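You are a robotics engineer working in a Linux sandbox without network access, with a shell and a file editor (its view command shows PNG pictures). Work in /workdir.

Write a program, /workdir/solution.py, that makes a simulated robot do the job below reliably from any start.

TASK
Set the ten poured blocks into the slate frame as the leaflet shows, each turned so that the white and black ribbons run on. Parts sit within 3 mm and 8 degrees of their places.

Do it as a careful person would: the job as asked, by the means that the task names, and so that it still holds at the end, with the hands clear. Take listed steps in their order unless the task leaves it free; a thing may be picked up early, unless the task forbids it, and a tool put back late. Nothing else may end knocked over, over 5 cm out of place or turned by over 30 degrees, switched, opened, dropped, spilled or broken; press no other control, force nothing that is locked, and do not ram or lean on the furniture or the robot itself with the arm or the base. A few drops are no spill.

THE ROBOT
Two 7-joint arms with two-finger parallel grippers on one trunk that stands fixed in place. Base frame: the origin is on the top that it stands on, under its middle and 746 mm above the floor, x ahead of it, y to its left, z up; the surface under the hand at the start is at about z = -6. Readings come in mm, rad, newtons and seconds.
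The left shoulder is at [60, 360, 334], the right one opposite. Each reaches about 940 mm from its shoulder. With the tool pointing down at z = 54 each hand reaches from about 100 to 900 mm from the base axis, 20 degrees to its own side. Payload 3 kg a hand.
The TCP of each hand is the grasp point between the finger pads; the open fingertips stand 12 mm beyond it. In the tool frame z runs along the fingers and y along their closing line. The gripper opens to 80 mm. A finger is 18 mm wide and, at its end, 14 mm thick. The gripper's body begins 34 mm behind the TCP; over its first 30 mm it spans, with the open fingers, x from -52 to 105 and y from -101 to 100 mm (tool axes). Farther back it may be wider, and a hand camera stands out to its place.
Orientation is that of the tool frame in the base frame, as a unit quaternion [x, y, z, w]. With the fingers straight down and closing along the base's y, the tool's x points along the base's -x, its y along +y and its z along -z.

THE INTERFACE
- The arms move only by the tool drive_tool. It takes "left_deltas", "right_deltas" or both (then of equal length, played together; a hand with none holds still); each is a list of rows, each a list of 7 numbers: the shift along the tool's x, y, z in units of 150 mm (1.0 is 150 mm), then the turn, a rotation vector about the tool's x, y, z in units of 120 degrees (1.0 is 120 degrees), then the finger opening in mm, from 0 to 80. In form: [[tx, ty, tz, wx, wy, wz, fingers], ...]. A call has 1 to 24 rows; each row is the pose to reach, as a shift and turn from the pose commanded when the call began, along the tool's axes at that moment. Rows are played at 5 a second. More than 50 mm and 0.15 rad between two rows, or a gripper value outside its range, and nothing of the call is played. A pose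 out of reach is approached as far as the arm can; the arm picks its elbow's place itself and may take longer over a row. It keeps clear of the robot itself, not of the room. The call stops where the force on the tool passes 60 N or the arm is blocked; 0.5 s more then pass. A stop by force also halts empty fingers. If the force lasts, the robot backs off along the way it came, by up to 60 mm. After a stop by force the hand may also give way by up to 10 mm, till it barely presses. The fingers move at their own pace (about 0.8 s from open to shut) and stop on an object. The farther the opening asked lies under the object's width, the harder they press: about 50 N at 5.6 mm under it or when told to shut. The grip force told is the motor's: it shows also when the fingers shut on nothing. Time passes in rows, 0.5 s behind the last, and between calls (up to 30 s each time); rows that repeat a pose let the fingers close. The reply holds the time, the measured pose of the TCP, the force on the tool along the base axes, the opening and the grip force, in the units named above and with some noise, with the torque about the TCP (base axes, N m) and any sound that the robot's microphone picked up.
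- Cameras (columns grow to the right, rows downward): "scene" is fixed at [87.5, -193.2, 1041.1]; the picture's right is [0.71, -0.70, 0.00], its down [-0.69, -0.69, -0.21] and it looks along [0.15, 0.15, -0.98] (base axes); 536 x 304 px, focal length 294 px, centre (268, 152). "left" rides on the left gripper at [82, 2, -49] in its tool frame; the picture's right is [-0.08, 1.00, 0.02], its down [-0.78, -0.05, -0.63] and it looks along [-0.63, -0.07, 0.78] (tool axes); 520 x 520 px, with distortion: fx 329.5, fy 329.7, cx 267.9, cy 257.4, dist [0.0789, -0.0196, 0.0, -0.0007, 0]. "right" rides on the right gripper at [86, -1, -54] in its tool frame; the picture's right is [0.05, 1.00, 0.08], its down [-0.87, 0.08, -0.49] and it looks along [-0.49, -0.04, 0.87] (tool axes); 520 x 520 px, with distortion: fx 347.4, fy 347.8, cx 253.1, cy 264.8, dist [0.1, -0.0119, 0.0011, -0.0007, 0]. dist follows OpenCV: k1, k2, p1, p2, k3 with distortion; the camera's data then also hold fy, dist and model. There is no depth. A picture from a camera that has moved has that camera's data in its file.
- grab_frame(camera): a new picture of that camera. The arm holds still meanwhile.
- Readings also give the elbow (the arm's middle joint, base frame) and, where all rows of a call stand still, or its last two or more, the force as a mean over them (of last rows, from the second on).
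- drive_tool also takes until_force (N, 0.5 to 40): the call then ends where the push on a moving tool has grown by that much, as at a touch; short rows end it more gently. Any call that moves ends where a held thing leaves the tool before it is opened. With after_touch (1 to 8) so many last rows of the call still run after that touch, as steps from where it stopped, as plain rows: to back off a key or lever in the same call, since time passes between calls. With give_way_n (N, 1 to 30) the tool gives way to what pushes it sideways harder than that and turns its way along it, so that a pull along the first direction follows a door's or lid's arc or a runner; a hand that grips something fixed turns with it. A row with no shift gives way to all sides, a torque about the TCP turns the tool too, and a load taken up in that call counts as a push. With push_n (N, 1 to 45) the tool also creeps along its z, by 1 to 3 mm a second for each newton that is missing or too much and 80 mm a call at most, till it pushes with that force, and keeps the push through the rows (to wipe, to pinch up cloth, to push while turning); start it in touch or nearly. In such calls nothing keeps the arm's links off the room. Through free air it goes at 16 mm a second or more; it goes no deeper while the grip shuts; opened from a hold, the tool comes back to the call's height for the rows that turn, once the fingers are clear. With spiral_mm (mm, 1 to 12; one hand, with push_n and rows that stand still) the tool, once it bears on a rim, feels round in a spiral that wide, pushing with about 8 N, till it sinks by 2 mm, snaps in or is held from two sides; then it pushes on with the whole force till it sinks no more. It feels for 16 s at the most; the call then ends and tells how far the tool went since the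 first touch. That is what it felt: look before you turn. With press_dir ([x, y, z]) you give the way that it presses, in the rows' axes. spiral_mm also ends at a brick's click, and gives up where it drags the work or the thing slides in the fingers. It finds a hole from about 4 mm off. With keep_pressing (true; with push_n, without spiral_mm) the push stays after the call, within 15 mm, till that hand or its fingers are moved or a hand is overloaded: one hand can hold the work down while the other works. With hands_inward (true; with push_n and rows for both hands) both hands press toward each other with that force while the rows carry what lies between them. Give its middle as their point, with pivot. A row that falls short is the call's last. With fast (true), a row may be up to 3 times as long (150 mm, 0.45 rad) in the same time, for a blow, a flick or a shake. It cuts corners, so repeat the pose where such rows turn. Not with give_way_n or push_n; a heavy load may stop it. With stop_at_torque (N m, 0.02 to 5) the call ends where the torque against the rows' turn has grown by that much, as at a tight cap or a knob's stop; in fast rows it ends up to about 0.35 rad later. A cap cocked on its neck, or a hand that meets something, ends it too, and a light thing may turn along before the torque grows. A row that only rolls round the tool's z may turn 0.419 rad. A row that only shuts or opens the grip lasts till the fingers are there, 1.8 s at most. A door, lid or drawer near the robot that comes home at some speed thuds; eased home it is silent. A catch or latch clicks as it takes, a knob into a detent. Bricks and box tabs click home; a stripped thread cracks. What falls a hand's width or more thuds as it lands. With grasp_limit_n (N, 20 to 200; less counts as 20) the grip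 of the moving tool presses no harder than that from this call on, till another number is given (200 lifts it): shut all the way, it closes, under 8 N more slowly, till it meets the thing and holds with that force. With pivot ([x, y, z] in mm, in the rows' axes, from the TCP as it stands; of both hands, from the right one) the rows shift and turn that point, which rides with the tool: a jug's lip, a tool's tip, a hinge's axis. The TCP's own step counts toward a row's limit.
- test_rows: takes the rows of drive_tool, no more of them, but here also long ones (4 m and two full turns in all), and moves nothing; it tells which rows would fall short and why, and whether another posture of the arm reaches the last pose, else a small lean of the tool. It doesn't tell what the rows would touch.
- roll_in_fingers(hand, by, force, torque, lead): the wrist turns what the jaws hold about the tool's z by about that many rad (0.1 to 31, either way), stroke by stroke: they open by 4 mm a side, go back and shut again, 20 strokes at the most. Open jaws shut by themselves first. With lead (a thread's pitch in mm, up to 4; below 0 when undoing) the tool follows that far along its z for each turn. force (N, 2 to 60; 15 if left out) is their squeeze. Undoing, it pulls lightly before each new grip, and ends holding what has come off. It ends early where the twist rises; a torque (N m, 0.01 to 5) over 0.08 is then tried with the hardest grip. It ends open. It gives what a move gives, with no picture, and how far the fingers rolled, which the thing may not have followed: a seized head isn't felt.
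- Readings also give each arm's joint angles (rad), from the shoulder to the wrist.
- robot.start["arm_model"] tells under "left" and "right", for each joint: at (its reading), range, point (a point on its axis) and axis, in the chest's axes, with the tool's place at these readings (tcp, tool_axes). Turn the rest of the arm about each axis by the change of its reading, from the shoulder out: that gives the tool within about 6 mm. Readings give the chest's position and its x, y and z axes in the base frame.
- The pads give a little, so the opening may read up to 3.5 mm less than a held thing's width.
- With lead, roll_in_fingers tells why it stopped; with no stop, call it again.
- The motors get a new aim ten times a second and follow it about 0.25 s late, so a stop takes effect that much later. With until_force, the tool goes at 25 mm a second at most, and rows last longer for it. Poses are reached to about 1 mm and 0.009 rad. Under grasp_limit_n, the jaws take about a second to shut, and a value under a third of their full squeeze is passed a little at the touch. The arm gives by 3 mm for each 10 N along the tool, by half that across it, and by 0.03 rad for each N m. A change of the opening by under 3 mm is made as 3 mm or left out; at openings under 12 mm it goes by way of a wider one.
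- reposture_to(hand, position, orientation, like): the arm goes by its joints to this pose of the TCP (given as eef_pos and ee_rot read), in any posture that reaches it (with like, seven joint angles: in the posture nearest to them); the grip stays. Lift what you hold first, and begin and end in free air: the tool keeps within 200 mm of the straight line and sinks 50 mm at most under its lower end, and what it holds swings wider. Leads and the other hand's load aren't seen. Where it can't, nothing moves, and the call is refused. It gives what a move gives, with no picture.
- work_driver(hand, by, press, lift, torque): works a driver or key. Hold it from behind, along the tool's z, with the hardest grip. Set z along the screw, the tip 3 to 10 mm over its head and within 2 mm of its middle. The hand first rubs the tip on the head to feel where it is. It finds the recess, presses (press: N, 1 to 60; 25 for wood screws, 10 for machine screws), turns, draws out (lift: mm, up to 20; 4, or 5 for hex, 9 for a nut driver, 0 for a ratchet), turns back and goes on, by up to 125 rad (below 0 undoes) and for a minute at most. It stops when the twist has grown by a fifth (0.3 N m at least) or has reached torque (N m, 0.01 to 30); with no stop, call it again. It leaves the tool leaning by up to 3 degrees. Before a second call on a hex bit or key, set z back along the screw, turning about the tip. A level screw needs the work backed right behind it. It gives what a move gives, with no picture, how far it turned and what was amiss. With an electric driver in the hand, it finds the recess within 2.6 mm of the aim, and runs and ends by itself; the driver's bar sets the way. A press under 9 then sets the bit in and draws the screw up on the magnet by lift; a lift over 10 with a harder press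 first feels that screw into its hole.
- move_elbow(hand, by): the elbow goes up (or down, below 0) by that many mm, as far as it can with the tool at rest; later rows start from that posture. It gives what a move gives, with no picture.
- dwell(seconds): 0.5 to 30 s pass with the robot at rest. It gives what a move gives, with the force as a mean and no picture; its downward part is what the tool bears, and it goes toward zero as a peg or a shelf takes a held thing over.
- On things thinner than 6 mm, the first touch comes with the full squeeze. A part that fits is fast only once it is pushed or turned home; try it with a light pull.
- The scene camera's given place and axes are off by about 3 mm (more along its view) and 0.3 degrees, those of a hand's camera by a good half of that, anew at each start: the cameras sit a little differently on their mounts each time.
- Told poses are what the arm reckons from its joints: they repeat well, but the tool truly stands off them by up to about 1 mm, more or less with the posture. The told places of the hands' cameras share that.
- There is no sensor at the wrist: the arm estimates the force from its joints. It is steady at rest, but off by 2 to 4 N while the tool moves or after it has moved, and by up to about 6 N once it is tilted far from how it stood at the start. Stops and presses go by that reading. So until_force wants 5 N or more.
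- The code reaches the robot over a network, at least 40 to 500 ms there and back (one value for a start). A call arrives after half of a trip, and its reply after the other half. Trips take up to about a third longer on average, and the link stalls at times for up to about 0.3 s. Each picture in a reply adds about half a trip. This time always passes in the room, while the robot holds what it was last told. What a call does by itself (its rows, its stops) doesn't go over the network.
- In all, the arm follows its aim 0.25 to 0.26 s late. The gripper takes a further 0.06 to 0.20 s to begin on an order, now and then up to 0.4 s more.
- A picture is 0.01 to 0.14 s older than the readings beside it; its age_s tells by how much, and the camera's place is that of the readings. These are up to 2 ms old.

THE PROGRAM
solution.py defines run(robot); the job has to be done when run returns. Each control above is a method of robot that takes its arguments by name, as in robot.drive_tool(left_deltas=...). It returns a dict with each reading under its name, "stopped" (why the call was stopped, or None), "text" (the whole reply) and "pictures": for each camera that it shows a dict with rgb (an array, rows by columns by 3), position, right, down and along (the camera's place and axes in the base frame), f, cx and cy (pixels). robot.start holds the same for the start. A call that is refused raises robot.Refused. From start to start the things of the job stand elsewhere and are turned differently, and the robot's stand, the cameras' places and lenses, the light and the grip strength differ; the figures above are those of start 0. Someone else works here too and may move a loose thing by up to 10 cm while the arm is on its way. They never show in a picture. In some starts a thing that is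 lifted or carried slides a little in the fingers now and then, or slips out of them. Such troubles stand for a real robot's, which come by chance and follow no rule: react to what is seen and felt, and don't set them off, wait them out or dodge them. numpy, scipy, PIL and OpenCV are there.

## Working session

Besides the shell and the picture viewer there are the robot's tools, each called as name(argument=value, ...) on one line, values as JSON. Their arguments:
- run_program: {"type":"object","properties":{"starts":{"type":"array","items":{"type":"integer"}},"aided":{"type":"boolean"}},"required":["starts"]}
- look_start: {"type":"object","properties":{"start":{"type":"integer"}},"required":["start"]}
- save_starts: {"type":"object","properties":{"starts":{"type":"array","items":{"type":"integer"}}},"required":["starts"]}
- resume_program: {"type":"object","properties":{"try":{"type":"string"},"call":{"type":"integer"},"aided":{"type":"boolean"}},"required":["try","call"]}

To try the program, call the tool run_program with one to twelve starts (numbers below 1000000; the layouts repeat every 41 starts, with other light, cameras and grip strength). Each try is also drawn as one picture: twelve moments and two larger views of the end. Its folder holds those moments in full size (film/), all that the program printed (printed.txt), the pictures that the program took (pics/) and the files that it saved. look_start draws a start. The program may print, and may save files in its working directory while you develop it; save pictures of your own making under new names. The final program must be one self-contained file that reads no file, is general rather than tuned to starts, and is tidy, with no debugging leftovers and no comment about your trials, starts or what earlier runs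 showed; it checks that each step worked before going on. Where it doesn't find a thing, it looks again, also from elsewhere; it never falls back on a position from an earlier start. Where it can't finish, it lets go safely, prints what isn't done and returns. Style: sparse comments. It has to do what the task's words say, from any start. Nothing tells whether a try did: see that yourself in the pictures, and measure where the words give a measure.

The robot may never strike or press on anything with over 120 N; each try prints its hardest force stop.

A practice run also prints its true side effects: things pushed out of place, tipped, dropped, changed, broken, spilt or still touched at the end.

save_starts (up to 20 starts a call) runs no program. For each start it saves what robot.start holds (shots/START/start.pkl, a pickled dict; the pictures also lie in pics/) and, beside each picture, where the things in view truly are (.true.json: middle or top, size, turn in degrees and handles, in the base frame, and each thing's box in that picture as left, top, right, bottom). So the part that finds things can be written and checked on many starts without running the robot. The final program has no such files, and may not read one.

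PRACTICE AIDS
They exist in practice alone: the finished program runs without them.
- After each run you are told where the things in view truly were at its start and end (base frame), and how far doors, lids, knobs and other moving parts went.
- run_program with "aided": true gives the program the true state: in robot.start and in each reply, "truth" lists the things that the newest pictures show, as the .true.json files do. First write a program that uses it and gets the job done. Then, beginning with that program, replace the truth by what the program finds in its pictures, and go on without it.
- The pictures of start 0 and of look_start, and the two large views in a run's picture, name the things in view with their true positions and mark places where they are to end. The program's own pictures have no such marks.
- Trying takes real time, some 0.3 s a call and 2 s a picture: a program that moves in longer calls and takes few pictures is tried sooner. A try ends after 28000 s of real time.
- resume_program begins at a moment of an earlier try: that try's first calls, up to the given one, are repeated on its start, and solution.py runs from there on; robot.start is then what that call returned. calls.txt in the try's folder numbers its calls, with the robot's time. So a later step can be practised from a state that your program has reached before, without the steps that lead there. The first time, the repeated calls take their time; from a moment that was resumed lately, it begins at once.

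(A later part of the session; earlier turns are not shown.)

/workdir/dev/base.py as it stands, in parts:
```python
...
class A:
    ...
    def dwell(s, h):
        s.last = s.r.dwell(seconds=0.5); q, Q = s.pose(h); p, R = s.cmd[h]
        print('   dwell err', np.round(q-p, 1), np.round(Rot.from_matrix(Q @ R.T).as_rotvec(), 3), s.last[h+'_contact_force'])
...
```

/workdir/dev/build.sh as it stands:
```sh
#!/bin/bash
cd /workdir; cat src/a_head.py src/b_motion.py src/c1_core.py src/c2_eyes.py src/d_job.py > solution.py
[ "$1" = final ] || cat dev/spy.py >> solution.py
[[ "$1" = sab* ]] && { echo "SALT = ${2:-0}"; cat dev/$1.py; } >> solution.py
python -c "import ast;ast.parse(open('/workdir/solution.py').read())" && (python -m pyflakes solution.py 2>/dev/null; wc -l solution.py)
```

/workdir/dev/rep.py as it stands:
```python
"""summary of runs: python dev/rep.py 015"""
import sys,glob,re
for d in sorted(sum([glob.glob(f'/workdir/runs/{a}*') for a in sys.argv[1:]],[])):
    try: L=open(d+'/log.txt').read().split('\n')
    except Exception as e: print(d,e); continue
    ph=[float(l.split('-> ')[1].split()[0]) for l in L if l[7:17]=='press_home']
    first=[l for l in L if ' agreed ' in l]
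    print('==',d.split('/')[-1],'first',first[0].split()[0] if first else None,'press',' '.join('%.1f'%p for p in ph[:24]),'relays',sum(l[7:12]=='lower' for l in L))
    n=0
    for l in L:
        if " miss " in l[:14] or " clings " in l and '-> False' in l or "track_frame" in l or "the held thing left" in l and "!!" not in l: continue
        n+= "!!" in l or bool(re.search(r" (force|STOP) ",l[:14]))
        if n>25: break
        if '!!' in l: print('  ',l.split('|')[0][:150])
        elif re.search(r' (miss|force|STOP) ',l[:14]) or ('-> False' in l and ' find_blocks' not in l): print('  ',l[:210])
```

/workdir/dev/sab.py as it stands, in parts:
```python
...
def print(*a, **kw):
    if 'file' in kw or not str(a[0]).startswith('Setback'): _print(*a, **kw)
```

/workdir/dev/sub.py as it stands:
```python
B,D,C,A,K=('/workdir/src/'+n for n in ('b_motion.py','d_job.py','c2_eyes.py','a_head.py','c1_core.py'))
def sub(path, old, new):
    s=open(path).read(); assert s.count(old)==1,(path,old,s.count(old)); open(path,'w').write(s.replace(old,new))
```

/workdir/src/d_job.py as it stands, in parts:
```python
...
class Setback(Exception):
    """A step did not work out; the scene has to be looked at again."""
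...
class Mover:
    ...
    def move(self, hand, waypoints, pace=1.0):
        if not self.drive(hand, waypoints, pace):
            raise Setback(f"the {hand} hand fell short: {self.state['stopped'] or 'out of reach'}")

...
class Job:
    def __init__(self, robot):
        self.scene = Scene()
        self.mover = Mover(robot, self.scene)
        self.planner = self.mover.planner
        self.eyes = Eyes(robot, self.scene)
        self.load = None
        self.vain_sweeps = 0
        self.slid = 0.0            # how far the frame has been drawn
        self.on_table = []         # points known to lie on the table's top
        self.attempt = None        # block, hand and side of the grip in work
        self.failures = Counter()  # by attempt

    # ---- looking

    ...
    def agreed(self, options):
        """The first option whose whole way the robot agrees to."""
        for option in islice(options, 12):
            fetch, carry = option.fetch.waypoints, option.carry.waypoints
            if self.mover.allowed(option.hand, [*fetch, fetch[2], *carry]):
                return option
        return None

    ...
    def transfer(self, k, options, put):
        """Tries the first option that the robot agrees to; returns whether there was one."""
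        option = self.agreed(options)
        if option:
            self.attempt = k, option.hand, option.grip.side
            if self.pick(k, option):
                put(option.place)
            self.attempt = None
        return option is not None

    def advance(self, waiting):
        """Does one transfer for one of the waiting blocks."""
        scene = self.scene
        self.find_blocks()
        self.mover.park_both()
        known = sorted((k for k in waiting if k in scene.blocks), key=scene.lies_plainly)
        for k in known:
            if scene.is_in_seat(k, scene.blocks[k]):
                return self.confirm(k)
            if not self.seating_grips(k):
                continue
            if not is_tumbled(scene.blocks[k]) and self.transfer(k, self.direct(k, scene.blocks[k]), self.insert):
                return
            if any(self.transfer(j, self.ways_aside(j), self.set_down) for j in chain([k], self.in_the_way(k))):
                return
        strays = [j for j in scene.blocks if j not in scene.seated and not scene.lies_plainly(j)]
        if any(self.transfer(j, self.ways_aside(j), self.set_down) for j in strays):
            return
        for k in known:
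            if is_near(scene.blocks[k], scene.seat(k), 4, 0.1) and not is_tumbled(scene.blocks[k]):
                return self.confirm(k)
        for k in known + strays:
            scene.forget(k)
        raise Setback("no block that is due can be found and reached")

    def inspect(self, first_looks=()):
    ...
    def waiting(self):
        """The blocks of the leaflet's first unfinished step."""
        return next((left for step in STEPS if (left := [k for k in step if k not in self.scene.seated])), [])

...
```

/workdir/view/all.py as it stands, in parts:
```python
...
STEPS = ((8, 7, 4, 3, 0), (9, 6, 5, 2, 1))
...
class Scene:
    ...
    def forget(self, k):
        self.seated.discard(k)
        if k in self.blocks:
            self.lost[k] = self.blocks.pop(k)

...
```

```bash
cd /workdir && cp solution.py dev/final_038.py && sed -n 100,260p runs/038_start239/calls.txt | awk '{printf "%s:%s:%s  ", $1,$2,$4} NR%8==0{print ""}'; cat dev/spy.py; dev/build.sh
```

```text
100:163.9:drive_tool  101:164.2:test_rows  102:167.4:drive_tool  103:167.6:grab_frame  104:168.8:drive_tool  105:172.3:drive_tool  106:173.7:drive_tool  107:175.1:drive_tool  
108:175.3:grab_frame  109:178.0:reposture_to  110:178.5:test_rows  111:183.6:drive_tool  112:184.8:dwell  113:186.5:drive_tool  114:186.8:grab_frame  115:188.4:drive_tool  
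116:190.1:drive_tool  117:192.0:drive_tool  118:193.8:drive_tool  119:194.1:test_rows  120:197.2:drive_tool  121:197.5:grab_frame  122:199.2:drive_tool  123:200.2:drive_tool  
124:201.1:drive_tool  125:203.1:drive_tool  126:204.4:drive_tool  127:205.8:drive_tool  128:206.0:grab_frame  129:209.6:reposture_to  130:212.5:reposture_to  131:213.3:test_rows  
132:216.5:drive_tool  133:220.2:drive_tool  134:220.4:grab_frame  135:221.8:drive_tool  136:223.0:dwell  137:225.9:reposture_to  138:228.7:reposture_to  139:228.9:grab_frame  
140:229.3:grab_frame  141:231.4:test_rows  142:234.1:drive_tool  143:234.4:grab_frame  144:237.6:reposture_to  145:239.1:test_rows  146:244.9:drive_tool  147:245.2:grab_frame  
148:246.7:drive_tool  149:247.9:dwell  150:250.8:reposture_to  151:253.8:reposture_to  152:254.0:grab_frame  153:254.4:grab_frame  154:256.5:test_rows  155:259.2:drive_tool  
156:259.5:grab_frame  157:262.7:reposture_to  158:264.2:test_rows  159:267.6:drive_tool  160:271.7:drive_tool  161:272.0:grab_frame  162:273.4:drive_tool  163:274.6:dwell  
164:277.5:reposture_to  165:280.4:reposture_to  166:280.7:grab_frame  167:281.1:grab_frame  168:283.1:test_rows  169:285.8:drive_tool  170:286.1:grab_frame  171:289.2:reposture_to  
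172:290.7:test_rows  173:293.9:drive_tool  174:297.9:drive_tool  175:298.2:grab_frame  176:299.6:drive_tool  177:300.9:dwell  178:302.3:drive_tool  179:305.1:reposture_to  
180:308.0:reposture_to  181:308.2:grab_frame  182:308.6:grab_frame  183:310.5:test_rows  184:313.1:drive_tool  185:313.4:grab_frame  186:316.5:reposture_to  187:317.8:test_rows  
188:321.0:drive_tool  189:325.5:drive_tool  190:325.7:grab_frame  191:327.1:drive_tool  192:328.4:dwell  193:330.5:drive_tool  194:333.4:reposture_to  195:336.3:reposture_to  
196:336.5:grab_frame  197:336.9:grab_frame  198:338.9:test_rows  199:341.4:drive_tool  200:341.7:grab_frame  201:344.9:reposture_to  202:346.3:test_rows  203:349.4:drive_tool  
204:353.1:drive_tool  205:353.4:grab_frame  206:354.8:drive_tool  207:356.0:dwell  208:358.8:reposture_to  209:361.7:reposture_to  210:361.9:grab_frame  211:362.4:grab_frame  
212:364.6:test_rows  213:367.4:drive_tool  214:367.6:grab_frame  215:370.8:reposture_to  216:375.1:test_rows  217:378.3:drive_tool  218:378.5:grab_frame  219:380.1:drive_tool  
220:381.9:drive_tool  221:384.0:drive_tool  222:385.7:drive_tool  223:386.0:test_rows  224:389.3:drive_tool  225:389.5:grab_frame  226:390.7:drive_tool  227:394.8:drive_tool  
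228:396.2:drive_tool  229:397.6:drive_tool  230:397.8:grab_frame  231:401.2:reposture_to  232:401.7:test_rows  233:406.1:drive_tool  234:406.3:grab_frame  235:407.9:drive_tool  
236:409.7:drive_tool  237:411.3:drive_tool  238:413.0:drive_tool  239:413.3:test_rows  240:416.5:drive_tool  241:419.7:drive_tool  242:419.9:grab_frame  243:421.7:drive_tool  
244:422.6:drive_tool  245:423.6:drive_tool  246:425.3:drive_tool  247:426.7:drive_tool  248:428.1:drive_tool  249:428.3:grab_frame  250:429.4:test_rows  251:433.0:drive_tool  
252:436.3:drive_tool  253:439.2:reposture_to  254:442.0:reposture_to  255:442.5:test_rows  256:446.9:drive_tool  257:447.1:grab_frame  258:448.7:drive_tool  259:450.4:drive_tool  
260:452.3:drive_tool  

# ---- dev only
import pickle, sys, time, traceback
np.set_printoptions(suppress=True, precision=2, linewidth=220)
LOG = []
SPY = dict(n=0, truth={}, job=None, support=[], last=None)
def log(*a):
    with open('log.txt', 'a') as f: print('%6.1f' % SPY['job'].mover.state['t'], *a, file=f)
def brief(x):
    if isinstance(x, (float, np.floating)): return '%.2f' % x
    if isinstance(x, View): return 'v%d' % x.n
    if isinstance(x, Transfer): return f'T({x.cost:.0f} {x.hand} {list(vars(x.grip).values())} {x.opening:.0f} {x.slanted})'
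    if isinstance(x, Load): return f'L({x.k} {x.centre} {Rotation.from_matrix(x.axes @ turn(-x.grip.side*np.pi/2).T @ tool_axes(np.array([0,0,0,0,x.grip.lean]))).as_rotvec()*57.3})'
    if isinstance(x, (list, tuple)): return '[' + ' '.join(map(brief, x)) + ']'
    if isinstance(x, dict): return '{' + ' '.join(f'{k}:{brief(v)}' for k, v in x.items()) + '}'
    return str(x)
def spy(cls, name, extra=None, args=True, result=True):
    f = getattr(cls, name)
    def g(self, *a, **kw):
        n = len(SPY['support'])
        try: r = f(self, *a, **kw)
        except Setback as e:
            if not hasattr(e, 'told'): e.told = 1; log('!!', name, e, '|', SPY['job'].mover.state.get('text', '')[:700].replace('\n', ' ; '))
            raise
        except Exception as e:
            if not hasattr(e, 'told'): e.told = 1; log('!! CRASH', name, traceback.format_exc()[-900:])
            raise
        log(name, brief(a) if args else '', '->', brief(r) if result else '', 'S' + brief(SPY['support'][n:][-8:]) if cls is Eyes else '', extra(self, *a) if extra else '')
        return r
    setattr(cls, name, g)
_fit = fit_edges
def fit_edges(*a, **kw):
    r = _fit(*a, **kw); SPY['support'].append(float(r[1])); return r
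def _take(self, hand, state):
    r = self.robot.grab_frame(camera=hand); p = r['pictures'][hand]
    v = View(p, hand, state, self.mounts[hand]); v.n = SPY['n']; SPY['n'] += 1
    SPY['truth'].update({t['name']: t for t in r.get('truth', [])})
    J = SPY['job']
    pickle.dump(dict(hand=hand, picture=p, state={k: x for k, x in state.items() if k not in ('pictures', 'text', 'truth')}, truth=dict(SPY['truth']),
                     by=[sys._getframe(i).f_code.co_name for i in (2, 3)], k=J.attempt and J.attempt[0], scene={k: copy(x) for k, x in vars(self.scene).items()},
                     mounts={h: m.copy() for h, m in self.mounts.items()}, certainty=self.certainty.copy(),
                     load=J.load and {**vars(J.load), 'grip': vars(J.load.grip)}), open('v%03d.pkl' % v.n, 'wb'))
    return v
Eyes.take = _take
def berr(k):
    t, S = SPY['truth'].get(NAMES[k]), SPY['job'].scene
    if not t or k not in S.blocks: return ''
    return 'err%s tilt%s' % (np.r_[S.block_box(k)[0] - t['centre'], 57.3 * wrap(S.blocks[k][3] - np.radians(t['yaw']))], t['tilt'])
def ferr(*a):
    t, S = SPY['truth'].get('slate frame'), SPY['job'].scene
    if S.frame is None: return ''
    return '%s' % np.r_[S.frame[:2], S.frame[2] * 57.3, S.table, S.unit] + ('' if not t else ' err%s' % np.r_[S.frame[:2] - t['centre'][:2], 57.3 * wrap(S.frame[2] - np.radians(t['yaw']))])
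spy(Eyes, 'find_leaflet', lambda e, *a: e.scene.leaflet); spy(Eyes, 'read_leaflet'); spy(Eyes, 'find_frame', ferr); spy(Eyes, 'track_frame', ferr)
spy(Eyes, 'calibrate', lambda e, *a: ferr() + str([m * [1, 1, 1, 1e3, 1e3, 1e3] for m in e.mounts.values()]))
spy(Eyes, 'find_blocks', lambda e, *a: str(e.certainty) + ' missing ' + str([k for k in range(10) if k not in e.scene.blocks]), result=False)
spy(Eyes, 'locate_block', lambda e, v, k: str(e.scene.blocks.get(k)) + berr(k)); spy(Eyes, 'locate_load', lambda e, v, l: berr(l.k))
spy(Eyes, 'clings'); spy(Eyes, 'lumps'); spy(Eyes, 'find_stray', lambda e, *a: ' '.join(f'{k}:{p} {berr(k)}' for k, p in e.scene.blocks.items() if not e.certainty[k])); spy(Job, 'set_down'); spy(Job, 'search_at'); spy(Job, 'put_back')
spy(Job, 'agreed', args=False); spy(Job, 'pick'); spy(Job, 'confirm'); spy(Job, 'inspect', lambda j, *a: j.scene.seated); spy(Job, 'free_hands'); spy(Job, 'lower'); spy(Job, 'work'); spy(Job, 'recover')
spy(Job, 'press_home', lambda j, h, s: str(j.mover.pose(h) - s) + str(j.mover.state[h + '_contact_force']))
_is_at = Mover.is_at
def is_at(self, hand, pose, tolerance=4):
    r = _is_at(self, hand, pose, tolerance)
    if not r and tolerance == 4 and sys._getframe(1).f_lineno != SPY['last']:
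        m = self.pose(hand) - pose; m[3:] = wrap(m[3:]) * 57.3
        log('miss', hand, sys._getframe(2).f_code.co_name, sys._getframe(3).f_code.co_name, pose, m, self.joints(hand), self.state[hand + '_contact_force'])
    return r
Mover.is_at = is_at
_drive = Mover.drive
def drive(self, hand, *a, **kw):
    r = _drive(self, hand, *a, **kw)
    f = np.linalg.norm(self.state[hand + '_contact_force'])
    if f > 10 or (self.state['stopped'] and sys._getframe(1).f_code.co_name not in ('press_home', 'lower')):
        log('force', hand, sys._getframe(1).f_code.co_name, sys._getframe(2).f_code.co_name, self.state['stopped'], self.pose(hand), self.state[hand + '_contact_force'], self.joints(hand))
    return r
Mover.drive = drive
class Tap:
    def __init__(self, robot): self._r, self._n = robot, 0
    def __getattr__(self, name):
        f = getattr(self._r, name)
        if name in ('start', 'Refused') or not callable(f): return f
        def g(**kw):
            self._n += 1
            r = f(**kw)
            if name not in ('grab_frame', 'test_rows'):
                chain = '<'.join(sys._getframe(i).f_code.co_name for i in range(1, 6) if sys._getframe(i).f_code.co_name not in ('g',))
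                with open('all.txt', 'a') as o: print(self._n, name, chain, r['text'].replace('\n', ' ; '), file=o)
                if r['stopped'] and 'until_force' not in kw or 'sound' in r['text'] or 'heard' in r['text']:
                    log('STOP', self._n, name, chain, r['stopped'], [l for l in r['text'].split('\n') if 'sound' in l or 'heard' in l])
            return r
        return g
def run(robot):
    SPY['job'] = J = Job(Tap(robot)); t0 = time.process_time()
    try: J.run()
    finally: print('t %.0f cpu %.0f pics %d' % (J.mover.state['t'], time.process_time() - t0, SPY['n']))
2031 solution.py
```

run_program(starts=[239], aided=true)

```text
start 239: the program ran to its end; ended at 543 s after 322 calls; force stops 0; side effects: none; picture: runs/039_start239/film.png
truly, at the start (base frame, mm): slate frame middle [278.0, 330.0, 5.0], turned -178.0 degrees; low purple block middle [481.0, 110.0, 4.0], turned 54.0 degrees; tall purple block middle [419.0, 497.0, 12.0], turned 157.0 degrees; tall blue block middle [454.0, 600.0, 12.0], turned -175.0 degrees; low blue block middle [255.0, 472.0, 4.0], turned 24.0 degrees; low green block middle [263.0, 590.0, 4.0], turned 113.0 degrees; tall green block middle [168.0, -115.0, 12.0], turned 11.0 degrees; tall yellow block middle [104.0, 102.0, 12.0], turned -84.0 degrees; low yellow block middle [400.0, 61.0, 4.0], turned 177.0 degrees; tall red block middle [365.0, 183.0, 12.0], turned -136.0 degrees; leaflet middle [632.0, 343.0, 118.0], turned -88.0 degrees
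truly, at the end (base frame, mm): slate frame middle [320.0, 327.0, 5.0], turned -177.0 degrees; low purple block middle [430.0, 299.0, 15.0], turned -177.0 degrees; tall purple block middle [427.0, 352.0, 23.0], turned -178.0 degrees; tall blue block middle [376.0, 296.0, 23.0], turned -177.0 degrees; low blue block middle [373.0, 349.0, 15.0], turned -177.0 degrees; low green block middle [323.0, 293.0, 15.0], turned -177.0 degrees; tall green block middle [320.0, 348.0, 23.0], turned -177.0 degrees; tall yellow block middle [268.0, 291.0, 23.0], turned -177.0 degrees; low yellow block middle [266.0, 344.0, 15.0], turned -177.0 degrees; low red block middle [214.0, 288.0, 15.0], turned -177.0 degrees; tall red block middle [212.0, 342.0, 23.0], turned -177.0 degrees
Setback: there is no way to carry the low green block
All ten blocks sit in the frame as the leaflet shows.
t 542 cpu 33 pics 56
```

```bash
cd /workdir && python dev/rep.py 039; cat > solution.py <<'E'
def run(robot):
    print(robot.start["text"])
    print(robot.dwell(seconds=1)["text"])
    raise SystemExit("probe")
E
```

```text
== 039_start239 first 50.1 press 0.6 0.6 -0.4 2.1 2.6 1.2 0.8 0.8 8.3 8.2 0.7 1.3 relays 3
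    161.0 !! work there is no way to carry the low green block 
    227.9 pick [3 T(87 left [2, -0.3, 0, False] 60 False)] -> False  
```

resume_program(try="038_start239", call=135)

```text
start 239: the program crashed; ended at 224 s after 1 calls; force stops 0; side effects: none; picture: runs/040_start239/film.png
truly, at the start (base frame, mm): slate frame middle [278.0, 330.0, 5.0], turned -178.0 degrees; low purple block middle [481.0, 110.0, 4.0], turned 54.0 degrees; tall purple block middle [419.0, 497.0, 12.0], turned 157.0 degrees; tall blue block middle [454.0, 600.0, 12.0], turned -175.0 degrees; low blue block middle [255.0, 472.0, 4.0], turned 24.0 degrees; low green block middle [263.0, 590.0, 4.0], turned 113.0 degrees; tall green block middle [168.0, -115.0, 12.0], turned 11.0 degrees; tall yellow block middle [104.0, 102.0, 12.0], turned -84.0 degrees; low yellow block middle [400.0, 61.0, 4.0], turned 177.0 degrees; tall red block middle [365.0, 183.0, 12.0], turned -136.0 degrees; leaflet middle [632.0, 343.0, 118.0], turned -88.0 degrees
truly, at the end (base frame, mm): slate frame middle [320.0, 325.0, 5.0], turned -178.0 degrees; low purple block middle [481.0, 110.0, 4.0], turned 54.0 degrees; tall purple block middle [419.0, 497.0, 12.0], turned 157.0 degrees; tall blue block middle [454.0, 600.0, 12.0], turned -175.0 degrees; low blue block middle [255.0, 472.0, 4.0], turned 24.0 degrees; low green block middle [321.0, 292.0, 15.0], turned -177.0 degrees; tall green block middle [168.0, -115.0, 12.0], turned 11.0 degrees; tall yellow block middle [104.0, 102.0, 12.0], turned -84.0 degrees; low yellow block middle [266.0, 342.0, 15.0], turned -178.0 degrees; low red block middle [213.0, 287.0, 15.0], turned -178.0 degrees; tall red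 block middle [365.0, 183.0, 12.0], turned -136.0 degrees; leaflet middle [632.0, 343.0, 118.0], turned -88.0 degrees
t: 221.8
left_eef_pos: [253.9, 470.2, 73.9]
left_ee_rot: [0.968, 0.204, -0.142, 0.033]
left_contact_force: [2.8, -0.6, 0.3]
left_moment: [0.41, 0.12, 0.03]
left_opening: 60.0
left_finger_force: 0.0
left_joint angles: [0.581, -0.321, -1.34, 3.03, -0.716, 0.616, -2.751]
left_elbow: [36.0, 471.8, 640.0]
left hand out of reach, approached as far as the arm can: row 2 (row 2: the arm would meet the robot's body; short by 19.0 mm and 0.0 rad)
right_eef_pos: [342.6, -462.7, 522.0]
right_ee_rot: [0.203, 0.955, 0.029, -0.215]
right_contact_force: [0.6, 1.1, -0.1]
right_moment: [0.05, 0.31, 0.04]
right_opening: 53.0
right_finger_force: 0.1
right_joint angles: [-0.34, -0.48, -0.005, 2.019, -0.003, 2.04, 0.075]
right_elbow: [-8.0, -336.0, 652.2]
left joints allow a turn about the tool's z of: [0.0, -4.887]
chest position: [-0.1, -0.0, 334.0]
chest axes: [[1.0, 0.0, 0.0], [0.0, 1.0, 0.0], [0.0, 0.0, 1.0]]
t: 223.5
left_eef_pos: [253.7, 470.0, 73.9]
left_ee_rot: [0.968, 0.204, -0.142, 0.033]
left_contact_force: [2.6, -0.6, 0.2]
left_mean force: [2.65, -0.64, 0.19]
left_moment: [0.39, 0.09, 0.02]
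left_opening: 60.0
left_finger_force: 0.0
left_joint angles: [0.581, -0.321, -1.34, 3.03, -0.717, 0.616, -2.751]
left_elbow: [36.0, 471.8, 640.0]
right_eef_pos: [342.6, -462.7, 522.0]
right_ee_rot: [0.203, 0.955, 0.029, -0.215]
right_contact_force: [0.7, 1.1, 0.0]
right_mean force: [0.64, 1.09, -0.06]
right_moment: [0.06, 0.32, 0.05]
right_opening: 53.0
right_finger_force: 0.0
right_joint angles: [-0.34, -0.48, -0.005, 2.019, -0.002, 2.04, 0.075]
right_elbow: [-9.1, -335.8, 652.0]
chest position: [-0.1, -0.0, 334.0]
chest axes: [[1.0, 0.0, 0.0], [0.0, 1.0, 0.0], [0.0, 0.0, 1.0]]
probe
```

resume_program(try="038_start239", call=133)

```text
start 239: the program crashed; ended at 222 s after 1 calls; force stops 0; side effects: none; picture: runs/041_start239/film.png
truly, at the start (base frame, mm): slate frame middle [278.0, 330.0, 5.0], turned -178.0 degrees; low purple block middle [481.0, 110.0, 4.0], turned 54.0 degrees; tall purple block middle [419.0, 497.0, 12.0], turned 157.0 degrees; tall blue block middle [454.0, 600.0, 12.0], turned -175.0 degrees; low blue block middle [255.0, 472.0, 4.0], turned 24.0 degrees; low green block middle [263.0, 590.0, 4.0], turned 113.0 degrees; tall green block middle [168.0, -115.0, 12.0], turned 11.0 degrees; tall yellow block middle [104.0, 102.0, 12.0], turned -84.0 degrees; low yellow block middle [400.0, 61.0, 4.0], turned 177.0 degrees; tall red block middle [365.0, 183.0, 12.0], turned -136.0 degrees; leaflet middle [632.0, 343.0, 118.0], turned -88.0 degrees
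truly, at the end (base frame, mm): slate frame middle [320.0, 325.0, 5.0], turned -178.0 degrees; low purple block middle [481.0, 110.0, 4.0], turned 54.0 degrees; tall purple block middle [419.0, 497.0, 12.0], turned 157.0 degrees; tall blue block middle [454.0, 600.0, 12.0], turned -175.0 degrees; low blue block middle [255.0, 472.0, 4.0], turned 24.0 degrees; low green block middle [321.0, 292.0, 15.0], turned -177.0 degrees; tall green block middle [168.0, -115.0, 12.0], turned 11.0 degrees; tall yellow block middle [104.0, 102.0, 12.0], turned -84.0 degrees; low yellow block middle [266.0, 342.0, 15.0], turned -178.0 degrees; low red block middle [213.0, 287.0, 15.0], turned -178.0 degrees; tall red block middle [365.0, 183.0, 12.0], turned -136.0 degrees; leaflet middle [632.0, 343.0, 118.0], turned -88.0 degrees
t: 220.2
left_eef_pos: [257.7, 471.5, 74.0]
left_ee_rot: [0.968, 0.204, -0.147, 0.029]
left_contact_force: [-0.6, -2.3, -0.4]
left_moment: [0.3, -0.07, -0.11]
left_opening: 60.0
left_finger_force: 0.0
left_joint angles: [0.616, -0.307, -1.353, 3.016, -0.693, 0.62, -2.754]
left_elbow: [42.0, 470.8, 641.0]
right_eef_pos: [342.2, -462.6, 521.6]
right_ee_rot: [0.203, 0.955, 0.029, -0.215]
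right_contact_force: [0.5, 1.2, 0.1]
right_moment: [0.1, 0.23, 0.09]
right_opening: 53.0
right_finger_force: 0.1
right_joint angles: [-0.34, -0.482, -0.005, 2.021, -0.003, 2.039, 0.075]
right_elbow: [-9.0, -336.0, 652.2]
left joints allow a turn about the tool's z of: [0.0, -4.887]
chest position: [-0.2, -0.0, 334.0]
chest axes: [[1.0, 0.0001, 0.0001], [-0.0001, 1.0, 0.0], [-0.0001, 0.0, 1.0]]
t: 221.9
left_eef_pos: [257.8, 471.5, 73.9]
left_ee_rot: [0.968, 0.205, -0.145, 0.029]
left_contact_force: [0.4, -1.3, -0.4]
left_mean force: [0.38, -1.26, -0.38]
left_moment: [0.22, -0.06, -0.07]
left_opening: 60.0
left_finger_force: 0.1
left_joint angles: [0.611, -0.307, -1.349, 3.018, -0.698, 0.616, -2.751]
left_elbow: [42.0, 470.8, 641.0]
right_eef_pos: [342.6, -462.7, 522.0]
right_ee_rot: [0.203, 0.955, 0.029, -0.215]
right_contact_force: [0.6, 1.2, 0.0]
right_mean force: [0.64, 1.08, -0.22]
right_moment: [0.05, 0.28, 0.06]
right_opening: 53.0
right_finger_force: 0.0
right_joint angles: [-0.34, -0.48, -0.005, 2.019, -0.002, 2.04, 0.075]
right_elbow: [-9.0, -336.0, 652.2]
chest position: [-0.1, -0.0, 334.0]
chest axes: [[1.0, 0.0, 0.0], [0.0, 1.0, 0.0], [0.0, 0.0, 1.0]]
probe
```

```bash
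cd /workdir/dev && python - <<'E'
from sub import *
sub(D, '''        self.failures = Counter()  # by attempt
''', '''        self.failures = Counter()  # by attempt
        self.reaches = Counter()   # by attempt and purpose, since a block was last lifted
''')
sub(D, '''        """Tries the first option that the robot agrees to; returns whether there was one."""
        option = self.agreed(options)
        if option:
            self.attempt = k, option.hand, option.grip.side
            if self.pick(k, option):
                put(option.place)
''', '''        """Tries the first agreed option that hasn't twice been in vain; returns whether there was one."""
        option = self.agreed(option for option in options if self.reaches[(k, option.hand, option.grip.side), put] < 2)
        if option:
            self.attempt = k, option.hand, option.grip.side
            self.reaches[self.attempt, put] += 1
            if self.pick(k, option):
                self.reaches.clear()
                put(option.place)
''')
sub(D, '''        for k in known + strays:
            scene.forget(k)
''', '''        for k in known + strays:
            scene.forget(k)
        self.reaches.clear()
''')
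E
cat > sab4.py <<'E'

# practice: the last low block can't be taken for seating until it has been set aside
_transfer, _pick, MOVED, PUT = Job.transfer, Job.pick, set(), [None]
def transfer(self, k, options, put):
    PUT[0] = put.__name__
    return _transfer(self, k, options, put)
def pick(self, k, option):
    if PUT[0] == 'insert' and self.waiting() == [k] and k in STEPS[0] and k not in MOVED:
        self.mover.opening[option.hand] = option.opening
        self.mover.move(option.hand, option.fetch.waypoints[:-1])
        raise Setback(f"practice {option.hand} {option.grip.side}")
    r = _pick(self, k, option)
    if r and self.waiting() == [k]: MOVED.add(k)
    return r
Job.transfer, Job.pick = transfer, pick
E
cd /workdir; dev/build.sh final; python dev/lint.py; dev/build.sh sab4
```

```text
1940 solution.py
unused globals ['run']
unused methods []
unused attrs set()
unused local hover {'self'}
long []
2051 solution.py
```

run_program(starts=[239,3], aided=true)

```text
start 239: the program ran to its end; ended at 945 s after 530 calls; force stops 0; side effects: none; picture: runs/042_start239/film.png
truly, at the start (base frame, mm): slate frame middle [278.0, 330.0, 5.0], turned -178.0 degrees; low purple block middle [481.0, 110.0, 4.0], turned 54.0 degrees; tall purple block middle [419.0, 497.0, 12.0], turned 157.0 degrees; tall blue block middle [454.0, 600.0, 12.0], turned -175.0 degrees; low blue block middle [255.0, 472.0, 4.0], turned 24.0 degrees; low green block middle [263.0, 590.0, 4.0], turned 113.0 degrees; tall green block middle [168.0, -115.0, 12.0], turned 11.0 degrees; tall yellow block middle [104.0, 102.0, 12.0], turned -84.0 degrees; low yellow block middle [400.0, 61.0, 4.0], turned 177.0 degrees; tall red block middle [365.0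, 183.0, 12.0], turned -136.0 degrees; leaflet middle [632.0, 343.0, 118.0], turned -88.0 degrees
truly, at the end (base frame, mm): slate frame middle [320.0, 325.0, 5.0], turned -178.0 degrees; low purple block middle [430.0, 295.0, 15.0], turned -178.0 degrees; tall purple block middle [427.0, 349.0, 23.0], turned -178.0 degrees; tall blue block middle [375.0, 294.0, 23.0], turned -177.0 degrees; low blue block middle [374.0, 347.0, 15.0], turned -178.0 degrees; low green block middle [322.0, 291.0, 15.0], turned -178.0 degrees; tall green block middle [319.0, 345.0, 23.0], turned -178.0 degrees; tall yellow block middle [268.0, 290.0, 23.0], turned -178.0 degrees; low yellow block middle [266.0, 343.0, 15.0], turned -178.0 degrees; low red block middle [213.0, 287.0, 15.0], turned -178.0 degrees; tall red block middle [211.0, 341.0, 23.0], turned -178.0 degrees
Setback: there is no way to carry the low green block
Setback: practice right 0
Setback: practice right 3
Setback: practice right 1
Setback: practice right 0
Setback: practice right 2
Setback: practice right 3
Setback: practice right 1
Setback: practice left 2
Setback: practice left 1
Setback: practice left 2
Setback: practice left 0
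Setback: practice left 3
Setback: practice right 2
Setback: practice left 1
Setback: practice left 3
Setback: practice left 0
Setback: the tall blue block does not go in
All ten blocks sit in the frame as the leaflet shows.
t 944 cpu 116 pics 114

start 3: the program ran to its end; ended at 681 s after 408 calls; force stops 0; side effects: none; picture: runs/042_start3/film.png
truly, at the start (base frame, mm): slate frame middle [375.0, -84.0, 6.0], turned -92.0 degrees; low purple block middle [201.0, -147.0, 6.0], turned 68.0 degrees; tall purple block middle [220.0, -239.0, 13.0], turned 67.0 degrees; tall blue block middle [292.0, -342.0, 13.0], turned -15.0 degrees; low blue block middle [333.0, -270.0, 6.0], turned 115.0 degrees; low green block middle [182.0, 163.0, 6.0], turned -26.0 degrees; tall green block middle [460.0, 112.0, 13.0], turned -171.0 degrees; tall yellow block middle [424.0, -325.0, 13.0], turned 172.0 degrees; low yellow block middle [457.0, 235.0, 6.0], turned 126.0 degrees; low red block middle [254.0, -12.0, 6.0], turned -95.0 degrees; tall red block middle [492.0, -45.0, 13.0], turned -116.0 degrees; leaflet middle [666.0, -34.0, 124.0], turned -90.0 degrees
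truly, at the end (base frame, mm): slate frame middle [376.0, -84.0, 6.0], turned -92.0 degrees; low purple block middle [411.0, 16.0, 16.0], turned -92.0 degrees; tall purple block middle [361.0, 17.0, 23.0], turned -93.0 degrees; tall blue block middle [409.0, -34.0, 23.0], turned -93.0 degrees; low blue block middle [359.0, -33.0, 16.0], turned -93.0 degrees; low green block middle [408.0, -85.0, 16.0], turned -92.0 degrees; tall green block middle [357.0, -83.0, 23.0], turned -92.0 degrees; tall yellow block middle [405.0, -136.0, 23.0], turned -92.0 degrees; low yellow block middle [354.0, -134.0, 16.0], turned -92.0 degrees; low red block middle [403.0, -186.0, 16.0], turned -92.0 degrees; tall red block middle [353.0, -184.0, 23.0], turned -92.0 degrees
Setback: practice left 3
Setback: practice left 2
Setback: practice left 3
Setback: practice left 2
Setback: practice left 1
Setback: practice right 2
Setback: practice right 0
Setback: practice left 0
Setback: practice left 1
Setback: practice left 0
Setback: practice right 2
Setback: practice right 3
Setback: practice right 3
Setback: practice right 0
All ten blocks sit in the frame as the leaflet shows.
t 682 cpu 105 pics 91
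```

```bash
cd /workdir; python dev/rep.py 042 | grep -v practice; grep -n "does not go in" runs/042_start239/log.txt | cut -c1-60; awk '/agreed/{buf=""} {buf=buf"\n"substr($0,1,260)} /does not go in/{print buf; exit}' runs/042_start239/log.txt; echo ------; grep -B8 -A8 "press_home.*-> 8" runs/039_start239/log.txt | cut -c1-260
```

```text
== 042_start239 first 48.7 press 0.9 2.1 0.6 3.6 0.5 1.4 0.8 0.9 8.8 8.8 8.6 8.3 8.8 2.1 1.4 relays 4
    161.6 !! work there is no way to carry the low green block 
    844.0 !! work the tall blue block does not go in 
== 042_start3 first 50.1 press 2.9 1.3 0.5 2.2 2.7 0.6 0.8 0.7 1.1 0.6 relays 1
346: 844.0 !! work the tall blue block does not go in | t: 8

 787.3 agreed  -> T(53 left [0, 0, 0, False] 60 False)  
 792.6 find_blocks [[v94] False] ->  S[0.76 0.76] [0.94 0.9  0.91 0.96 0.94 0.96 0.91 0.91 0.93 0.92] missing []
 792.6 locate_block [v94 2] -> True S[0.76 0.76] [451.97 598.34  -8.66  -3.05   0.     0.  ]err[-2.03 -1.66 -4.16  0.08] tilt0
 799.9 pick [2 T(53 left [0, 0, 0, False] 60 False)] -> True  
 803.4 locate_load [v95 L(2 [ 0.58  0.96 15.86] [ 0.16 -0.32  0.14])] -> True S[0.71 0.72 0.72 0.72] err[-1.69 -0.57 -2.86 -0.19] tilt0
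 803.4 track_frame [[v95]] -> True S[0.68 0.68 0.40 0.24 0.47 0.27] [322.   324.46 182.16  -7.9   45.88] err[ 2.   -0.54  0.15]
 810.2 press_home [left [376.29 293.75  35.19  -3.1    0.01]] -> 8.81  [ 0.21 -0.25  8.81  0.    0.  ][0.0, -0.7, -0.2]
 811.6 locate_load [v96 L(2 [ 0.27  1.32 16.59] [0.27 0.02 0.24])] -> True S[0.70 0.70 0.70 0.70] err[-1.81 -0.9  -2.69  0.28] tilt0
 811.6 track_frame [[v96]] -> True S[0.68 0.68 0.36 0.24 0.45 0.29] [322.1  324.55 182.16  -8.36  45.88] err[ 2.1  -0.45  0.15]
 818.4 press_home [left [376.02 293.38  35.47  -3.1   -0.  ]] -> 8.83  [0.08 0.02 8.83 0.   0.  ][0.6, -1.5, -1.8]
 819.7 locate_load [v97 L(2 [ 0.25  0.98 16.16] [0.36 0.02 0.28])] -> True S[0.70 0.71 0.70 0.70] err[-1.68 -1.3  -2.46  0.13] tilt0
 819.7 track_frame [[v97]] -> True S[0.69 0.73 0.38 0.24 0.48 0.26] [322.01 324.62 182.18  -8.09  45.88] err[ 2.01 -0.38  0.16]
 826.5 press_home [left [377.5  294.79  35.3   -3.1   -0.  ]] -> 8.60  [ 0.1  -0.09  8.6   0.    0.  ][-1.2, -2.0, 1.4]
 828.0 locate_load [v98 L(2 [ 0.33  1.19 15.96] [0.36 0.2  0.19])] -> True S[0.69 0.69 0.70 0.70] err[-2.59 -1.12 -2.47 -0.13] tilt0
 828.0 track_frame [[v98]] -> True S[0.65 0.72 0.39 0.23 0.48 0.28] [322.08 324.6  182.12  -7.95  45.88] err[ 2.08 -0.4   0.11]
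 834.7 press_home [left [375.9  294.86  35.25  -3.1   -0.  ]] -> 8.35  [ 0.5  -0.06  8.35 -0.    0.01][0.7, -1.2, -0.3]
 835.9 locate_load [v99 L(2 [ 0.46  1.26 16.19] [0.3  0.28 0.27])] -> True S[0.71 0.70 0.71 0.70] err[-2.55 -1.14 -2.9   0.02] tilt0
 835.9 track_frame [[v99]] -> True S[0.68 0.71 0.39 0.23 0.46 0.25] [322.12 324.23 182.18  -8.23  45.88] err[ 2.12 -0.77  0.16]
 842.7 press_home [left [377.53 293.08  35.2   -3.1   -0.  ]] -> 8.80  [ 0.17 -0.48  8.8  -0.    0.  ][-0.6, -1.4, -2.5]
 844.0 !! work the tall blue block does not go in | t: 844.0 ; left_eef_pos: [377.2, 293.7, 83.0] ; left_ee_rot: [1.0, 0.021, -0.004, -0.002] ; left_contact_force: [-0.5, -0.6, 0.0] ; left_moment: [0.2, -0.22, 0.01] ; left_opening: 45.2 ; left_finger_force: 35
------
 440.8 confirm [5 v45] -> None  
 440.8 find_blocks [[]] ->  S[] [0.94 0.88 0.9  0.94 0.93 0.95 0.91 0.91 0.92 0.92] missing []
 452.0 agreed  -> T(55 left [0, 0, 0, False] 60 False)  
 457.4 find_blocks [[v46] False] ->  S[0.71 0.71 0.43 0.45] [0.94 0.88 0.9  0.94 0.93 0.95 0.91 0.91 0.92 0.92] missing []
 457.4 locate_block [v46 2] -> True S[0.71 0.71 0.43 0.45] [452.   598.02  -8.42  -3.05   0.     0.  ]err[-2.   -1.98 -3.92  0.07] tilt0
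 464.6 pick [2 T(55 left [0, 0, 0, False] 60 False)] -> True  
 468.6 locate_load [v47 L(2 [ 0.07  0.56 16.68] [ 0.21 -0.1   0.07])] -> True S[0.65 0.65 0.65 0.65] err[-2.1  -1.06 -2.58 -0.43] tilt1
 468.6 track_frame [[v47]] -> True S[0.65 0.72 0.39 0.23 0.50 0.29] [321.83 325.62 182.48  -8.07  45.91] err[ 1.83 -1.38 -0.53]
 475.3 press_home [left [376.92 294.84  35.86  -3.1    0.  ]] -> 8.34  [ 0.18 -0.24  8.34 -0.    0.01][0.0, -1.3, 0.5]
 476.5 locate_load [v48 L(2 [ 0.11  0.84 16.9 ] [0.31 0.06 0.16])] -> True S[0.66 0.67 0.66 0.67] err[-2.11 -1.33 -2.8  -0.3 ] tilt0
 476.5 track_frame [[v48]] -> True S[0.67 0.74 0.36 0.25 0.51 0.25] [321.91 325.76 182.49  -8.14  45.91] err[ 1.91 -1.24 -0.52]
 483.2 press_home [left [376.22 294.41  36.    -3.1   -0.  ]] -> 8.20  [ 0.08 -0.11  8.2   0.    0.  ][-1.5, -3.2, 1.2]
 484.4 locate_load [v49 L(2 [ 0.25  1.11 16.9 ] [0.32 0.07 0.06])] -> True S[0.69 0.69 0.69 0.69] err[-1.98 -1.26 -3.   -0.88] tilt0
 484.4 track_frame [[v49]] -> True S[0.65 0.73 0.74 0.40 0.27 0.55 0.33] [318.11 325.37 182.45  -8.2   45.91] err[-1.89 -1.63 -0.56]
 490.4 press_home [left [373.79 295.92  35.95  -3.1   -0.  ]] -> 0.65  [ 0.51  0.38  0.65 -0.   -0.  ][-0.9, -1.4, 1.4]
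 494.5 clings [v50 L(2 [ 0.25  1.11 16.9 ] [0.32 0.07 0.06])] -> False S[0.23 0.24] 
 494.5 find_blocks [[v50] True] ->  S[0.63 0.65 0.59 0.52 0.58 0.65 0.41 0.44] [0.94 0.88 0.9  0.94 0.93 0.95 0.91 0.91 0.92 0.92] missing []
 494.5 locate_block [v50 2] -> True S[0.63 0.65 0.59 0.52 0.58 0.65 0.41 0.44] [374.88 295.47   3.71  -3.09   0.     0.  ]err[-1.12 -0.53 -2.79 -0.18] tilt0
 494.5 track_frame [[v50]] -> True S[0.81 0.81 0.49 0.29 0.63 0.33] [318.07 326.17 182.62  -8.35  45.91] err[-2.93 -0.83 -0.39]
 494.5 confirm [2 v50] -> None  
```

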